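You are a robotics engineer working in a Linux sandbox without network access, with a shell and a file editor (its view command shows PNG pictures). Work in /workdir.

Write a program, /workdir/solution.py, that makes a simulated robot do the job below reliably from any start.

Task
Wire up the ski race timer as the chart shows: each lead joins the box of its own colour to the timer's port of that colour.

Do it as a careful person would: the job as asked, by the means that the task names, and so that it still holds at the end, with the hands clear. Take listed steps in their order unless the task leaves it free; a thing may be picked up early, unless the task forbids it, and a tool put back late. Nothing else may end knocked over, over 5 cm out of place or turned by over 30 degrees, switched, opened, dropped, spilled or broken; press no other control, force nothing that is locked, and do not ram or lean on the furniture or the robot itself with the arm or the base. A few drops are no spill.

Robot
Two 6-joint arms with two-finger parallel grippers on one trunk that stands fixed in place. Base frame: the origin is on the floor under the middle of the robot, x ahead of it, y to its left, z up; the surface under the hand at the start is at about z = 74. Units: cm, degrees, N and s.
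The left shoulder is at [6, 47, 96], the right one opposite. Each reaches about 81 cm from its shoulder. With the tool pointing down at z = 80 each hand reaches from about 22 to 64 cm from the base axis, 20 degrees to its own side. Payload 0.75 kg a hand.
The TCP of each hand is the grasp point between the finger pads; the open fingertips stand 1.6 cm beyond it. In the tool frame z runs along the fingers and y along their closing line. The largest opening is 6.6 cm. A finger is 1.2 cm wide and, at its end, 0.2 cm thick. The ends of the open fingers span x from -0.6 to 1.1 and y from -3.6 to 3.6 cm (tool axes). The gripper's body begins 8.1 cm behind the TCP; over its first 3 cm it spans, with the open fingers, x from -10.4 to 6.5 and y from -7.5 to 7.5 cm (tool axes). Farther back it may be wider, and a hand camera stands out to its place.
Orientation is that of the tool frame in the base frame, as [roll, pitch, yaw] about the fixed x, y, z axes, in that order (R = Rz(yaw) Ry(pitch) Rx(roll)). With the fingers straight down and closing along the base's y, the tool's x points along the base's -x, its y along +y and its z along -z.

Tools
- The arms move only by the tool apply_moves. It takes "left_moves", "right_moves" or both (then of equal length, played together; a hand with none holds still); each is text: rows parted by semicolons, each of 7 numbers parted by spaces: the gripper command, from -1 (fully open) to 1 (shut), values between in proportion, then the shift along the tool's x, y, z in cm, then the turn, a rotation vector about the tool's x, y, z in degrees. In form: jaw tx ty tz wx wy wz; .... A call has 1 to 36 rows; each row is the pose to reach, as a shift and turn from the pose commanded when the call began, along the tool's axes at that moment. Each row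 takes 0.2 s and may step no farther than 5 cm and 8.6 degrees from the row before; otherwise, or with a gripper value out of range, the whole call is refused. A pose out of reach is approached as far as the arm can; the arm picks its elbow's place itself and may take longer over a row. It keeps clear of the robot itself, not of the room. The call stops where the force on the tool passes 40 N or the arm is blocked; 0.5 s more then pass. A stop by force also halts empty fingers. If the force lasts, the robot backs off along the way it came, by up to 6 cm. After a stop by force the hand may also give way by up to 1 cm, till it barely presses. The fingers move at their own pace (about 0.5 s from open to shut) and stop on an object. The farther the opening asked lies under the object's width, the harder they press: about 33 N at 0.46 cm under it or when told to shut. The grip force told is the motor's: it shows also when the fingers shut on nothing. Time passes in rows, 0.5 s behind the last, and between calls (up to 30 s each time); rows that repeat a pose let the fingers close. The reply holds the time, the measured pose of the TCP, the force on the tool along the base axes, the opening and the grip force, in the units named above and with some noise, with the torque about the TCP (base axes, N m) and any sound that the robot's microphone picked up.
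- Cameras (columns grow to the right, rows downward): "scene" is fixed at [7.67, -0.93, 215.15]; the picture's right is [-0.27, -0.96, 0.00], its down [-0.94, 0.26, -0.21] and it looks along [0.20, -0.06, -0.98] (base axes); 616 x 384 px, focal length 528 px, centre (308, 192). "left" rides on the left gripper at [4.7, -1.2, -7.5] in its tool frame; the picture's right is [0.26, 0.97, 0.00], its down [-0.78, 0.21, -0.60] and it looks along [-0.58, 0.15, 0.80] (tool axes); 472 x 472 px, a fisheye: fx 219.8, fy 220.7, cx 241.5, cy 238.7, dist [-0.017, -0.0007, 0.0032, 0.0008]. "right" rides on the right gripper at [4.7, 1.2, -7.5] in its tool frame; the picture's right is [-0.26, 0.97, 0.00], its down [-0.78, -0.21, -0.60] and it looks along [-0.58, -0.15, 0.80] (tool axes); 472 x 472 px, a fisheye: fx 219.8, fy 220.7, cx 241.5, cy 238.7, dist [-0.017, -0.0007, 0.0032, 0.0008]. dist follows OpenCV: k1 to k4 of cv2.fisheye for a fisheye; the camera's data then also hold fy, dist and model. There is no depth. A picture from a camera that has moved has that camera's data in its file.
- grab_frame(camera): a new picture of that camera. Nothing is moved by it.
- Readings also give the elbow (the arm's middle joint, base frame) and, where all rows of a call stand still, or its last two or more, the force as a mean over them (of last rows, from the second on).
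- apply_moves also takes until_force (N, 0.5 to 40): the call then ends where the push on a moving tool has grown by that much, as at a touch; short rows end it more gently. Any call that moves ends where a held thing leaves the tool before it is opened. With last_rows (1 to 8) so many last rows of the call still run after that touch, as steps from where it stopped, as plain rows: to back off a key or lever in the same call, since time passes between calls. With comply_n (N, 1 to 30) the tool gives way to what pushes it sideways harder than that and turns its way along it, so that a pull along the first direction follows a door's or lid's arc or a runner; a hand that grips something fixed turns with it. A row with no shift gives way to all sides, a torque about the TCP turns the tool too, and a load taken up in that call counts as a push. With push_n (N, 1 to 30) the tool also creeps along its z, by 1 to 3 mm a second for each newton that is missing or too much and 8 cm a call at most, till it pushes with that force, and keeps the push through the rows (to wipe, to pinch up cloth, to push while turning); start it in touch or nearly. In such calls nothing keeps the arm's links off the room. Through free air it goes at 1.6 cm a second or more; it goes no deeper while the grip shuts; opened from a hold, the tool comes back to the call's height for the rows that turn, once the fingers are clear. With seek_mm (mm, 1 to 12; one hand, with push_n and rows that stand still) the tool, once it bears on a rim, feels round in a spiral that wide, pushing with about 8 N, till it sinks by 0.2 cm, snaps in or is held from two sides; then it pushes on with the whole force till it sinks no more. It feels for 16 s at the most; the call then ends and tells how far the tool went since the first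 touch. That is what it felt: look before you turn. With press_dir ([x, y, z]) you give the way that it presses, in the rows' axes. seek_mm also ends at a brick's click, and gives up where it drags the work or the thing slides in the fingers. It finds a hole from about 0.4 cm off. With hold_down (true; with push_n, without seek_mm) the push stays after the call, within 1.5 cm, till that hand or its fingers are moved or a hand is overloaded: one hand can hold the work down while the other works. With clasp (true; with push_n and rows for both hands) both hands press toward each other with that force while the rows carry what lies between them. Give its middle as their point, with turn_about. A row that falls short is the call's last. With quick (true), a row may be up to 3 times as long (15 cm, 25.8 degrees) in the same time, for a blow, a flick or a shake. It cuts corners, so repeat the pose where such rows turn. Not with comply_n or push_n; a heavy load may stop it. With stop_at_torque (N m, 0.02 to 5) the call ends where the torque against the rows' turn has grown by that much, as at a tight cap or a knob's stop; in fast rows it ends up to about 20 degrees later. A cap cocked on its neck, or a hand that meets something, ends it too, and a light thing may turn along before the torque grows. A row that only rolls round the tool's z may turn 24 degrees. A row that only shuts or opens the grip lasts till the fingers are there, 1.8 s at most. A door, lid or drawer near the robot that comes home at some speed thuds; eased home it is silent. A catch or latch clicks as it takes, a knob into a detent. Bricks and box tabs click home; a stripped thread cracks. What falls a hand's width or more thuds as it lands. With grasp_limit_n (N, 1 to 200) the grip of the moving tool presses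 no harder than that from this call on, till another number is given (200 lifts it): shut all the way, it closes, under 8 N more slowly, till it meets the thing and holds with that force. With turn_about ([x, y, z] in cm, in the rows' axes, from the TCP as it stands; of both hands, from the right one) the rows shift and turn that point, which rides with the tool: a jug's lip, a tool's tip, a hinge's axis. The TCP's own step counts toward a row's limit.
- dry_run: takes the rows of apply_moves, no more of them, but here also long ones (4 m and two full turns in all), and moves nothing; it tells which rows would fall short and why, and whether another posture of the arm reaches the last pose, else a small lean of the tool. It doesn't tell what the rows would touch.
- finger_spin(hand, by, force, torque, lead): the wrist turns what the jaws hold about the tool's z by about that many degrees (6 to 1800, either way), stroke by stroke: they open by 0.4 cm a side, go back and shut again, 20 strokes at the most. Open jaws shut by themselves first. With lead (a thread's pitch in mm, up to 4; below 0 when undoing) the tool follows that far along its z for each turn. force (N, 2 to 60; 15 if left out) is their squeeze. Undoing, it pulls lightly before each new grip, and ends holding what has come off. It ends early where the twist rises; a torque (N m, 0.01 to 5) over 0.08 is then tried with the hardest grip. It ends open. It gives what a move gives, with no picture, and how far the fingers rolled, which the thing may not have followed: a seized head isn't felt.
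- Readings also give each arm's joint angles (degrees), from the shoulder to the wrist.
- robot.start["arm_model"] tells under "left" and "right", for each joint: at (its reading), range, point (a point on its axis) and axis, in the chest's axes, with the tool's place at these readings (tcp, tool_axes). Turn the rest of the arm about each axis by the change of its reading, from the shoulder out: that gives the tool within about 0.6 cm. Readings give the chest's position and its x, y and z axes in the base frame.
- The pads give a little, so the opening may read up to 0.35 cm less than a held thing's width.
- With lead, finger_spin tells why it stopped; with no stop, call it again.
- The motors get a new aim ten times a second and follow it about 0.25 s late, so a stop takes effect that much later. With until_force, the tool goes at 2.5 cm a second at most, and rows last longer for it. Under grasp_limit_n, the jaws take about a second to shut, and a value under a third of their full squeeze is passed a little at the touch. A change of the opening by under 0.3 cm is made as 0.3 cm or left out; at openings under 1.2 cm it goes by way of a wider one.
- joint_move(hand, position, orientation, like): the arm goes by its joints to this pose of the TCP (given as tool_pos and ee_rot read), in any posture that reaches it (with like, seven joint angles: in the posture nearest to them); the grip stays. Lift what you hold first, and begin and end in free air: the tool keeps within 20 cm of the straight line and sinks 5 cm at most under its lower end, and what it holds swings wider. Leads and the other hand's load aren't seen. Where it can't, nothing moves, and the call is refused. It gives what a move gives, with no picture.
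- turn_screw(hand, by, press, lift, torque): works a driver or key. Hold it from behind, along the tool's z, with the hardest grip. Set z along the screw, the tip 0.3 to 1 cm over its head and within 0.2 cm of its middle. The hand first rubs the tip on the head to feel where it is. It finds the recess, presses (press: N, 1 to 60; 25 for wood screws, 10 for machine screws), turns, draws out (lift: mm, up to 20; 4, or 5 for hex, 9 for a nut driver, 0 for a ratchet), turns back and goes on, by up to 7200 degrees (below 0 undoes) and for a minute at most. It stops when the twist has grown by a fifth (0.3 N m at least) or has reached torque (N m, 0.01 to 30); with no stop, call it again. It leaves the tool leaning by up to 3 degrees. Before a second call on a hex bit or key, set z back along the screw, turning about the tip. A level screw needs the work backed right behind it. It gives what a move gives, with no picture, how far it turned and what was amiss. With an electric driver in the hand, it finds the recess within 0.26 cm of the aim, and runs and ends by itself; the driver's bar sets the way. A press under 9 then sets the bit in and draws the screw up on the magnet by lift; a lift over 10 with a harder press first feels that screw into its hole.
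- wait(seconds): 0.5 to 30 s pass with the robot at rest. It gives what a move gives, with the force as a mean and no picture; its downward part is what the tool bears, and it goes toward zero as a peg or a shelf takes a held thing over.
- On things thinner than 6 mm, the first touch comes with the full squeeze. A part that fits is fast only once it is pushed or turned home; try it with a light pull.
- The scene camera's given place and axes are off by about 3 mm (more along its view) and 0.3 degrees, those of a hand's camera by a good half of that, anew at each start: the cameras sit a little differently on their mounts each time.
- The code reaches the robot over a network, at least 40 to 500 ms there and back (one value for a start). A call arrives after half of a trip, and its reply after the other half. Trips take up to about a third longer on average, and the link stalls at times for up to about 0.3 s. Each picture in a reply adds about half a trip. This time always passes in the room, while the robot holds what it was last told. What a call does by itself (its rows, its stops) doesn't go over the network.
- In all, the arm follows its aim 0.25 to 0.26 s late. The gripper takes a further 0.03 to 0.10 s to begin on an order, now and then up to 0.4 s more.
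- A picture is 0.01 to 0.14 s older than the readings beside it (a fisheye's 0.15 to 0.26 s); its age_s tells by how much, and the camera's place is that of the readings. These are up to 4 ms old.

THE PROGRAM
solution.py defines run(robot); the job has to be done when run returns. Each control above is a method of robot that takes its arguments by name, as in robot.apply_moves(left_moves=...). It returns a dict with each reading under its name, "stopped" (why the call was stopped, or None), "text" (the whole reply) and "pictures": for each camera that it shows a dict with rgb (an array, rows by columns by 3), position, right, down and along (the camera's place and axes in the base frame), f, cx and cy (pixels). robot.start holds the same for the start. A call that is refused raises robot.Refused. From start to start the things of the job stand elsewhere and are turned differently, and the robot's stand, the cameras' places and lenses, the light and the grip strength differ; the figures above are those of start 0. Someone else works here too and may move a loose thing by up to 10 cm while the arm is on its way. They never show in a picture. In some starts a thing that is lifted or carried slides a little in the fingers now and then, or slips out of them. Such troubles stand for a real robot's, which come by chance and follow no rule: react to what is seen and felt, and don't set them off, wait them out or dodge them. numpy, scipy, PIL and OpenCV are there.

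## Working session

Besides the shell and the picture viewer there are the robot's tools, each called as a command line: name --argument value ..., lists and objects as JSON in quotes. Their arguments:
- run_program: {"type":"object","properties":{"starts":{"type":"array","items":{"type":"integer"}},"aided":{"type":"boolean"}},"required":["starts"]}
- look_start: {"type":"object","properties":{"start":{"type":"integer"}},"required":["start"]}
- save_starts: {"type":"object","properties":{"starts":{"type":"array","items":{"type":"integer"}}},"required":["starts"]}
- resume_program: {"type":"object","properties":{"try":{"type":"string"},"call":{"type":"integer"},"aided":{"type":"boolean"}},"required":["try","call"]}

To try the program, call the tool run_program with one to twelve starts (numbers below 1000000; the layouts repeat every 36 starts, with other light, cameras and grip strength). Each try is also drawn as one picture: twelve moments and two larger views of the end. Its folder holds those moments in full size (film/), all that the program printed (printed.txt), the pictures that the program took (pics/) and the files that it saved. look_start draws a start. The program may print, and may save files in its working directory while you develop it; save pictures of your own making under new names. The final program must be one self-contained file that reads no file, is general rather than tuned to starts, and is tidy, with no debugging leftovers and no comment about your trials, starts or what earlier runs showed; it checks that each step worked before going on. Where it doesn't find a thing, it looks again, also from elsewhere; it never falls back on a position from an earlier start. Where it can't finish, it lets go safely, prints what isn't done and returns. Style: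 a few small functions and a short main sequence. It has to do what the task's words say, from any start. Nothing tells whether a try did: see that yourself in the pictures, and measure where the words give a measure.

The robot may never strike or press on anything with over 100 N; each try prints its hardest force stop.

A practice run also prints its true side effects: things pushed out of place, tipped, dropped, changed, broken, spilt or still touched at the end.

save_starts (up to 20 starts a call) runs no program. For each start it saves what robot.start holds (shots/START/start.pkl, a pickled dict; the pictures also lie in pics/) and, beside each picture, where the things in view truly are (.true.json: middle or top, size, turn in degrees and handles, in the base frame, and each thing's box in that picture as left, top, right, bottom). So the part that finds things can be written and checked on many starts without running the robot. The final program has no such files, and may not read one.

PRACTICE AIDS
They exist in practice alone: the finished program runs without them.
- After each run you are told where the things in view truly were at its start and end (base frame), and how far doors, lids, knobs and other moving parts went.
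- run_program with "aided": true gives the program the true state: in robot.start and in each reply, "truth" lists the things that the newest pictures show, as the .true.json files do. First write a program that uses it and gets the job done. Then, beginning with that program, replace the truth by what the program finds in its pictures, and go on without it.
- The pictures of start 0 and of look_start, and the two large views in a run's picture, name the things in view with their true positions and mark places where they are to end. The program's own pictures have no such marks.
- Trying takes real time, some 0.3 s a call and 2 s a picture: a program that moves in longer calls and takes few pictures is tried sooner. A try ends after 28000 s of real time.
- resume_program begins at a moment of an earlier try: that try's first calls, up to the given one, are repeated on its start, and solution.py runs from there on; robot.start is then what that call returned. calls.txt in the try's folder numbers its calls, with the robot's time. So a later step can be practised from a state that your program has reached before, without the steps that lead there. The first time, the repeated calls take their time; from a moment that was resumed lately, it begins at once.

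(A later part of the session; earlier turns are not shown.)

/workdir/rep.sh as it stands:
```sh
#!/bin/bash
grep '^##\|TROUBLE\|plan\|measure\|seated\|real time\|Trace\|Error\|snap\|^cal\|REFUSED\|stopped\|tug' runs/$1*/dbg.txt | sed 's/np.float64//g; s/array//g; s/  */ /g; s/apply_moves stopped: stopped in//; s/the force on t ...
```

run_program --starts '[3,4,6,8,9,10,11,13,14,15,16,17]' --aided true

```text
start 3: the program ran to its end; ended at 1516 s after 726 calls; force stops 4, the hardest at 40 N; side effects: none; picture: runs/027_start3/film.png
truly, at the start (base frame, cm): green lead middle [44.6, -26.3, 74.3]; green jack plug middle [40.2, -9.8, 74.7], turned 7.0 degrees; green jack plug middle [45.0, -9.3, 74.7], turned 7.0 degrees; red lead middle [36.1, 32.2, 74.3]; red jack plug middle [41.2, 16.0, 74.7], turned -154.0 degrees; red jack plug middle [45.5, 18.1, 74.7], turned 26.0 degrees; yellow lead middle [25.1, -33.5, 74.3]; yellow jack plug middle [25.1, -16.5, 74.7], turned 172.0 degrees; yellow jack plug middle [29.8, -17.1, 74.7], turned 172.0 degrees; blue lead middle [31.9, 17.0, 74.3]; blue jack plug middle [31.4, 0.0, 74.7], turned 6.0 degrees; blue jack plug middle [36.1, 0.5, 74.7], turned 6.0 degrees
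truly, at the end (base frame, cm): green lead middle [34.9, 21.6, 76.1]; green jack plug middle [48.4, 7.8, 78.5], turned 89.0 degrees; green jack plug middle [48.5, 36.0, 78.5], turned -87.0 degrees; red lead middle [35.9, -12.4, 75.8]; red jack plug middle [48.5, 2.6, 78.5], turned 98.0 degrees; red jack plug middle [48.5, -21.0, 78.5], turned -91.0 degrees; yellow lead middle [35.3, 10.0, 76.1]; yellow jack plug middle [48.4, -2.6, 78.5], turned 90.0 degrees; yellow jack plug middle [48.5, 21.5, 78.5], turned 89.0 degrees; blue lead middle [37.7, -20.5, 76.4]; blue jack plug middle [48.5, -7.8, 78.5], turned 91.0 degrees; blue jack plug middle [48.5, -37.0, 78.5], turned -88.0 degrees
All four leads are plugged in at both ends.

start 4: the program ran to its end; ended at 1581 s after 790 calls; force stops 1, the hardest at 40 N; side effects: none; picture: runs/027_start4/film.png
truly, at the start (base frame, cm): green lead middle [42.6, -16.7, 74.3]; green jack plug middle [37.2, -0.6, 74.7], turned 10.0 degrees; green jack plug middle [42.0, 0.3, 74.7], turned 10.0 degrees; red lead middle [47.9, 23.9, 76.7]; red jack plug middle [38.8, 11.1, 74.7], turned 155.0 degrees; red jack plug middle [43.2, 9.1, 74.7], turned 156.0 degrees; yellow lead middle [27.0, -34.6, 74.3]; yellow jack plug middle [27.1, -17.6, 74.7], turned 171.0 degrees; yellow jack plug middle [31.8, -18.3, 74.7], turned 171.0 degrees; blue lead middle [36.2, 22.6, 74.3]; blue jack plug middle [26.4, 8.7, 74.7], turned -27.0 degrees; blue jack plug middle [30.7, 6.5, 74.7], turned -27.0 degrees
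truly, at the end (base frame, cm): green lead middle [36.7, 16.8, 76.5]; green jack plug middle [48.5, 7.8, 78.5], turned 89.0 degrees; green jack plug middle [48.5, 36.0, 78.5], turned 90.0 degrees; red lead middle [36.3, -9.7, 76.1]; red jack plug middle [48.5, -21.0, 78.5], turned -90.0 degrees; red jack plug middle [48.4, 2.6, 78.5], turned -91.0 degrees; yellow lead middle [39.6, 1.4, 77.7]; yellow jack plug middle [48.5, -2.6, 78.5], turned -89.0 degrees; yellow jack plug middle [48.5, 21.5, 78.5], turned 90.0 degrees; blue lead middle [32.9, -15.3, 75.3]; blue jack plug middle [18.0, -2.8, 62.4], turned 165.0 degrees; blue jack plug middle [48.4, -37.0, 78.5], turned 90.0 degrees
All four leads are plugged in at both ends.

start 6: the program ran to its end; ended at 1210 s after 636 calls; force stops 3, the hardest at 40 N; side effects: none; picture: runs/027_start6/film.png
truly, at the start (base frame, cm): green lead middle [42.9, -24.7, 74.3]; green jack plug middle [35.8, -9.2, 74.7], turned 16.0 degrees; green jack plug middle [40.5, -7.8, 74.7], turned 16.0 degrees; red lead middle [45.5, 19.2, 76.8]; red jack plug middle [38.3, 5.1, 74.7], turned 152.0 degrees; red jack plug middle [42.6, 2.8, 74.7], turned 152.0 degrees; yellow lead middle [24.6, -14.7, 74.3]; yellow jack plug middle [25.8, 2.3, 74.7], turned 168.0 degrees; yellow jack plug middle [30.5, 1.3, 74.7], turned 168.0 degrees; blue lead middle [32.3, 34.2, 74.3]; blue jack plug middle [24.7, 18.9, 74.7], turned -18.0 degrees; blue jack plug middle [29.3, 17.4, 74.7], turned -18.0 degrees; wiring chart middle [75.2, 7.3, 87.3], turned -106.0 degrees
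truly, at the end (base frame, cm): green lead middle [36.9, 22.7, 76.9]; green jack plug middle [48.5, 12.8, 78.5], turned 89.0 degrees; green jack plug middle [48.4, 41.0, 78.5], turned 90.0 degrees; red lead middle [33.1, -3.7, 75.3]; red jack plug middle [48.5, -16.0, 78.5], turned 90.0 degrees; red jack plug middle [48.4, 7.6, 78.5], turned 90.0 degrees; yellow lead middle [34.8, 14.2, 75.7]; yellow jack plug middle [48.5, 2.4, 78.5], turned 89.0 degrees; yellow jack plug middle [48.5, 26.5, 78.5], turned -89.0 degrees; blue lead middle [42.8, -20.9, 76.5]; blue jack plug middle [48.5, -2.8, 78.5], turned -92.0 degrees; blue jack plug middle [48.5, -32.0, 78.5], turned 89.0 degrees
All four leads are plugged in at both ends.

start 8: the program ran to its end; ended at 1292 s after 680 calls; force stops 9, the hardest at 50 N; side effects: none; picture: runs/027_start8/film.png
truly, at the start (base frame, cm): green lead middle [44.9, -19.0, 74.3]; green jack plug middle [37.7, -4.8, 74.7], turned 35.0 degrees; green jack plug middle [41.7, -2.0, 74.7], turned 35.0 degrees; red lead middle [33.7, 29.6, 74.4]; red jack plug middle [40.8, 13.2, 74.7], turned -152.0 degrees; red jack plug middle [44.2, 17.6, 74.7], turned 21.0 degrees; yellow lead middle [22.3, -17.9, 73.5]; yellow jack plug middle [25.1, -1.1, 74.7], turned -22.0 degrees; yellow jack plug middle [29.6, -2.9, 74.7], turned -22.0 degrees; blue lead middle [32.0, 25.0, 74.4]; blue jack plug middle [30.1, 8.2, 74.7], turned -8.0 degrees; blue jack plug middle [34.2, 8.2, 74.7], turned 0.0 degrees
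truly, at the end (base frame, cm): green lead middle [41.4, 14.3, 77.5]; green jack plug middle [48.5, 7.8, 78.5], turned 90.0 degrees; green jack plug middle [48.3, 36.0, 78.5], turned 90.0 degrees; red lead middle [38.7, -2.7, 76.5]; red jack plug middle [48.4, 2.6, 78.5], turned -91.0 degrees; red jack plug middle [48.4, -21.0, 78.5], turned -91.0 degrees; yellow lead middle [33.0, 9.8, 75.6]; yellow jack plug middle [48.5, 21.5, 78.5], turned -89.0 degrees; yellow jack plug middle [48.5, -2.6, 78.5], turned -79.0 degrees; blue lead middle [40.8, -15.0, 77.5]; blue jack plug middle [48.4, -7.8, 78.5], turned 90.0 degrees; blue jack plug middle [48.5, -37.0, 78.5], turned -90.0 degrees
All four leads are plugged in at both ends.

start 9: the program ran to its end; ended at 1506 s after 766 calls; force stops 4, the hardest at 40 N; side effects: none; picture: runs/027_start9/film.png
truly, at the start (base frame, cm): green lead middle [45.0, -16.8, 74.3]; green jack plug middle [38.3, -2.0, 74.7], turned 29.0 degrees; green jack plug middle [42.6, 0.3, 74.7], turned 29.0 degrees; red lead middle [43.6, 33.2, 74.3]; red jack plug middle [41.7, 17.1, 74.7], turned 169.0 degrees; red jack plug middle [46.5, 16.2, 74.7], turned -11.0 degrees; yellow lead middle [20.0, -31.0, 71.3]; yellow jack plug middle [25.3, -15.5, 74.8], turned -34.0 degrees; yellow jack plug middle [29.5, -18.3, 74.7], turned -34.0 degrees; blue lead middle [24.1, 32.0, 74.3]; blue jack plug middle [25.5, 15.0, 74.7], turned -167.0 degrees; blue jack plug middle [30.2, 16.1, 74.7], turned -167.0 degrees; wiring chart middle [71.7, -3.7, 87.3], turned -84.0 degrees
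truly, at the end (base frame, cm): green lead middle [41.2, 14.8, 77.2]; green jack plug middle [48.5, 7.8, 78.5], turned 88.0 degrees; green jack plug middle [48.5, 36.0, 78.5], turned -87.0 degrees; red lead middle [39.2, -7.8, 77.1]; red jack plug middle [48.4, 2.6, 78.5], turned 92.0 degrees; red jack plug middle [48.5, -21.0, 78.5], turned -90.0 degrees; yellow lead middle [39.1, 1.5, 77.1]; yellow jack plug middle [48.5, -2.6, 78.5], turned -90.0 degrees; yellow jack plug middle [48.5, 21.5, 78.5], turned 90.0 degrees; blue lead middle [37.5, -18.3, 76.5]; blue jack plug middle [48.5, -7.8, 78.5], turned -90.0 degrees; blue jack plug middle [48.5, -37.0, 78.5], turned -87.0 degrees
All four leads are plugged in at both ends.

start 10: the program ran to its end; ended at 1099 s after 587 calls; force stops 3, the hardest at 40 N; side effects: none; picture: runs/027_start10/film.png
truly, at the start (base frame, cm): green lead middle [42.6, -31.7, 74.3]; green jack plug middle [37.2, -16.4, 74.7], turned 23.0 degrees; green jack plug middle [41.7, -14.4, 74.7], turned 23.0 degrees; red lead middle [36.9, 21.0, 74.4]; red jack plug middle [39.5, 4.2, 74.7], turned 6.0 degrees; red jack plug middle [44.3, 5.8, 74.7], turned 20.0 degrees; yellow lead middle [29.7, -17.6, 74.3]; yellow jack plug middle [28.9, -0.6, 74.7], turned 174.0 degrees; yellow jack plug middle [33.7, -1.1, 74.7], turned 174.0 degrees; blue lead middle [29.5, 29.8, 74.4]; blue jack plug middle [24.0, 13.6, 74.7], turned 170.0 degrees; blue jack plug middle [28.8, 12.8, 74.7], turned 169.0 degrees
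truly, at the end (base frame, cm): green lead middle [35.8, 21.5, 75.8]; green jack plug middle [48.5, 7.8, 78.5], turned 88.0 degrees; green jack plug middle [48.5, 36.0, 78.5], turned -88.0 degrees; red lead middle [33.4, -7.2, 75.5]; red jack plug middle [48.5, -21.0, 78.5], turned -91.0 degrees; red jack plug middle [48.5, 2.6, 78.5], turned 91.0 degrees; yellow lead middle [34.6, 9.5, 75.8]; yellow jack plug middle [48.5, -2.6, 78.5], turned -89.0 degrees; yellow jack plug middle [48.5, 21.5, 78.5], turned 90.0 degrees; blue lead middle [35.6, -22.3, 76.1]; blue jack plug middle [48.5, -7.8, 78.5], turned 90.0 degrees; blue jack plug middle [48.4, -37.0, 78.5], turned -81.0 degrees
All four leads are plugged in at both ends.

start 11: the program ran to its end; ended at 1506 s after 678 calls; force stops 12, the hardest at 40 N; side effects: none; picture: runs/027_start11/film.png
truly, at the start (base frame, cm): green lead middle [47.5, -34.0, 74.3]; green jack plug middle [42.2, -18.3, 74.7], turned 17.0 degrees; green jack plug middle [46.9, -16.8, 74.7], turned 17.0 degrees; red lead middle [49.0, 22.2, 74.3]; red jack plug middle [44.4, 5.8, 74.7], turned 172.0 degrees; red jack plug middle [49.2, 5.2, 74.7], turned -7.0 degrees; yellow lead middle [38.3, -38.7, 74.3]; yellow jack plug middle [32.8, -22.6, 74.7], turned -169.0 degrees; yellow jack plug middle [37.5, -21.7, 74.7], turned -169.0 degrees; blue lead middle [29.0, 19.8, 74.2]; blue jack plug middle [33.3, 3.3, 74.7], turned -157.0 degrees; blue jack plug middle [37.7, 5.2, 74.7], turned -157.0 degrees
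truly, at the end (base frame, cm): green lead middle [41.0, 11.5, 75.7]; green jack plug middle [53.5, -2.2, 78.5], turned -89.0 degrees; green jack plug middle [53.5, 26.0, 78.5], turned 89.0 degrees; red lead middle [39.6, -19.5, 75.7]; red jack plug middle [53.5, -7.4, 78.5], turned -89.0 degrees; red jack plug middle [53.5, -31.0, 78.5], turned 91.0 degrees; yellow lead middle [40.7, -1.9, 75.8]; yellow jack plug middle [53.5, -12.6, 78.5], turned 88.0 degrees; yellow jack plug middle [53.5, 11.5, 78.5], turned -90.0 degrees; blue lead middle [40.8, -32.4, 75.9]; blue jack plug middle [53.5, -17.8, 78.5], turned -90.0 degrees; blue jack plug middle [53.5, -47.0, 78.5], turned 90.0 degrees
All four leads are plugged in at both ends.

start 13: the program ran to its end; ended at 2097 s after 1044 calls; force stops 31, the hardest at 40 N; side effects: none; picture: runs/027_start13/film.png
truly, at the start (base frame, cm): green lead middle [46.2, -10.0, 74.3]; green jack plug middle [44.3, 6.9, 74.7], turned -2.0 degrees; green jack plug middle [49.2, 6.8, 74.7], turned -2.0 degrees; red lead middle [40.8, 36.2, 74.3]; red jack plug middle [40.5, 19.2, 74.7], turned -173.0 degrees; red jack plug middle [45.3, 19.8, 74.7], turned 7.0 degrees; yellow lead middle [27.7, -7.6, 73.8]; yellow jack plug middle [31.2, 9.1, 74.7], turned -22.0 degrees; yellow jack plug middle [35.7, 7.3, 74.7], turned -22.0 degrees; blue lead middle [29.9, 41.8, 74.3]; blue jack plug middle [30.4, 24.8, 74.7], turned 10.0 degrees; blue jack plug middle [35.1, 25.6, 74.7], turned 10.0 degrees
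truly, at the end (base frame, cm): green lead middle [40.9, 31.3, 76.4]; green jack plug middle [53.5, 17.8, 78.5], turned -89.0 degrees; green jack plug middle [53.5, 46.0, 78.5], turned 53.0 degrees; red lead middle [40.3, 1.7, 75.8]; red jack plug middle [53.5, 12.6, 78.5], turned -91.0 degrees; red jack plug middle [53.5, -11.0, 78.5], turned -91.0 degrees; yellow lead middle [39.3, 15.1, 75.8]; yellow jack plug middle [53.5, 31.5, 78.5], turned 89.0 degrees; yellow jack plug middle [53.4, 7.4, 78.5], turned -89.0 degrees; blue lead middle [41.1, -12.3, 76.1]; blue jack plug middle [53.4, 2.2, 78.5], turned -91.0 degrees; blue jack plug middle [53.4, -27.0, 78.5], turned 89.0 degrees
All four leads are plugged in at both ends.

start 14: the program ran to its end; ended at 1285 s after 591 calls; force stops 1, the hardest at 40 N; side effects: none; picture: runs/027_start14/film.png
truly, at the start (base frame, cm): green lead middle [43.6, -20.1, 74.3]; green jack plug middle [36.4, -5.4, 74.7], turned 27.0 degrees; green jack plug middle [40.7, -3.2, 74.7], turned 27.0 degrees; red lead middle [44.4, 25.5, 74.3]; red jack plug middle [39.2, 10.0, 74.7], turned 160.0 degrees; red jack plug middle [43.9, 8.3, 74.7], turned -20.0 degrees; yellow lead middle [31.3, -10.8, 74.3]; yellow jack plug middle [25.0, 5.1, 74.7], turned -167.0 degrees; yellow jack plug middle [29.7, 6.2, 74.7], turned -167.0 degrees; blue lead middle [31.8, 36.4, 74.3]; blue jack plug middle [25.9, 20.5, 74.7], turned -12.0 degrees; blue jack plug middle [30.6, 19.4, 74.7], turned -12.0 degrees
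truly, at the end (base frame, cm): green lead middle [39.7, 24.8, 77.7]; green jack plug middle [48.5, 17.8, 78.5], turned 89.0 degrees; green jack plug middle [48.5, 46.0, 78.5], turned 90.0 degrees; red lead middle [33.1, 1.9, 75.4]; red jack plug middle [48.5, -11.0, 78.5], turned -91.0 degrees; red jack plug middle [48.5, 12.6, 78.5], turned -91.0 degrees; yellow lead middle [40.3, 18.4, 77.5]; yellow jack plug middle [48.5, 7.4, 78.5], turned 90.0 degrees; yellow jack plug middle [48.5, 31.5, 78.5], turned 90.0 degrees; blue lead middle [41.1, -4.5, 77.9]; blue jack plug middle [48.4, 2.2, 78.5], turned -90.0 degrees; blue jack plug middle [48.4, -27.0, 78.5], turned -90.0 degrees
All four leads are plugged in at both ends.

start 15: the program ran to its end; ended at 1092 s after 568 calls; force stops 2, the hardest at 40 N; side effects: none; picture: runs/027_start15/film.png
truly, at the start (base frame, cm): green lead middle [48.3, -35.4, 74.3]; green jack plug middle [43.7, -19.8, 74.8], turned 22.0 degrees; green jack plug middle [48.2, -18.1, 74.7], turned 21.0 degrees; red lead middle [41.1, 16.9, 74.3]; red jack plug middle [40.4, -0.2, 74.7], turned -174.0 degrees; red jack plug middle [45.2, 0.3, 74.7], turned 6.0 degrees; yellow lead middle [37.3, -26.8, 74.3]; yellow jack plug middle [38.4, -10.5, 74.7], turned -180.0 degrees; yellow jack plug middle [43.1, -10.5, 74.7], turned -180.0 degrees; blue lead middle [29.2, 8.2, 74.3]; blue jack plug middle [29.3, -8.9, 74.7], turned 8.0 degrees; blue jack plug middle [34.0, -8.2, 74.7], turned -172.0 degrees
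truly, at the end (base frame, cm): green lead middle [44.1, 6.9, 76.4]; green jack plug middle [53.5, -2.2, 78.5], turned 89.0 degrees; green jack plug middle [53.5, 26.0, 78.5], turned 89.0 degrees; red lead middle [43.2, -12.7, 76.4]; red jack plug middle [53.5, -7.4, 78.5], turned 92.0 degrees; red jack plug middle [53.4, -31.0, 78.5], turned -92.0 degrees; yellow lead middle [43.2, -4.3, 77.0]; yellow jack plug middle [53.5, -12.6, 78.5], turned 89.0 degrees; yellow jack plug middle [53.5, 11.5, 78.5], turned -90.0 degrees; blue lead middle [40.6, -32.4, 75.9]; blue jack plug middle [53.5, -17.8, 78.5], turned 91.0 degrees; blue jack plug middle [53.4, -47.0, 78.5], turned 89.0 degrees
All four leads are plugged in at both ends.

start 16: the program ran to its end; ended at 1192 s after 599 calls; force stops 5, the hardest at 60 N; side effects: none; picture: runs/027_start16/film.png
truly, at the start (base frame, cm): green lead middle [37.6, -24.8, 74.3]; green jack plug middle [40.0, -7.9, 74.7], turned -15.0 degrees; green jack plug middle [44.7, -9.3, 74.7], turned -16.0 degrees; red lead middle [39.4, 22.6, 74.3]; red jack plug middle [35.9, 5.9, 74.7], turned 178.0 degrees; red jack plug middle [40.8, 5.5, 74.7], turned -3.0 degrees; yellow lead middle [30.9, -33.0, 74.4]; yellow jack plug middle [26.0, -16.4, 74.7], turned -167.0 degrees; yellow jack plug middle [30.9, -16.3, 74.7], turned 3.0 degrees; blue lead middle [34.7, 29.5, 74.4]; blue jack plug middle [27.4, 14.5, 74.7], turned 164.0 degrees; blue jack plug middle [29.4, 13.4, 74.7], turned 161.0 degrees
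truly, at the end (base frame, cm): green lead middle [35.7, 22.0, 75.9]; green jack plug middle [48.5, 7.8, 78.5], turned 86.0 degrees; green jack plug middle [48.5, 36.0, 78.5], turned -88.0 degrees; red lead middle [33.1, -8.7, 75.5]; red jack plug middle [48.5, -21.0, 78.5], turned -92.0 degrees; red jack plug middle [48.5, 2.6, 78.5], turned 91.0 degrees; yellow lead middle [34.8, 9.5, 75.8]; yellow jack plug middle [48.5, -2.6, 78.5], turned 89.0 degrees; yellow jack plug middle [48.5, 21.5, 78.5], turned 89.0 degrees; blue lead middle [40.2, -26.3, 76.7]; blue jack plug middle [48.4, -7.8, 78.5], turned 91.0 degrees; blue jack plug middle [48.5, -37.0, 78.5], turned 90.0 degrees
All four leads are plugged in at both ends.

start 17: the program ran to its end; ended at 1558 s after 802 calls; force stops 12, the hardest at 40 N; side effects: none; picture: runs/027_start17/film.png
truly, at the start (base frame, cm): green lead middle [43.9, -19.3, 74.4]; green jack plug middle [38.9, -3.6, 74.7], turned 15.0 degrees; green jack plug middle [43.6, -2.3, 74.7], turned 15.0 degrees; red lead middle [37.5, 23.9, 74.3]; red jack plug middle [35.3, 7.1, 74.8], turned -4.0 degrees; red jack plug middle [40.3, 7.0, 74.7], turned 2.0 degrees; yellow lead middle [39.3, -24.1, 74.3]; yellow jack plug middle [28.7, -10.8, 74.7], turned -150.0 degrees; yellow jack plug middle [32.8, -8.4, 74.7], turned -150.0 degrees; blue lead middle [31.2, 26.9, 74.3]; blue jack plug middle [24.7, 11.1, 74.7], turned -14.0 degrees; blue jack plug middle [29.3, 10.1, 74.7], turned 171.0 degrees; wiring chart middle [71.0, 10.3, 87.3], turned -75.0 degrees
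truly, at the end (base frame, cm): green lead middle [38.3, 18.3, 76.5]; green jack plug middle [48.5, 7.8, 78.5], turned 88.0 degrees; green jack plug middle [48.4, 36.0, 78.5], turned 90.0 degrees; red lead middle [37.4, -12.4, 76.3]; red jack plug middle [48.5, 2.6, 78.5], turned 92.0 degrees; red jack plug middle [48.5, -21.0, 78.5], turned -90.0 degrees; yellow lead middle [36.7, 6.7, 76.2]; yellow jack plug middle [48.4, -2.6, 78.5], turned 86.0 degrees; yellow jack plug middle [48.4, 21.5, 78.5], turned 89.0 degrees; blue lead middle [41.8, -19.7, 77.9]; blue jack plug middle [48.5, -37.0, 78.5], turned 90.0 degrees; blue jack plug middle [48.5, -7.8, 78.5], turned -90.0 degrees
All four leads are plugged in at both ends.
```

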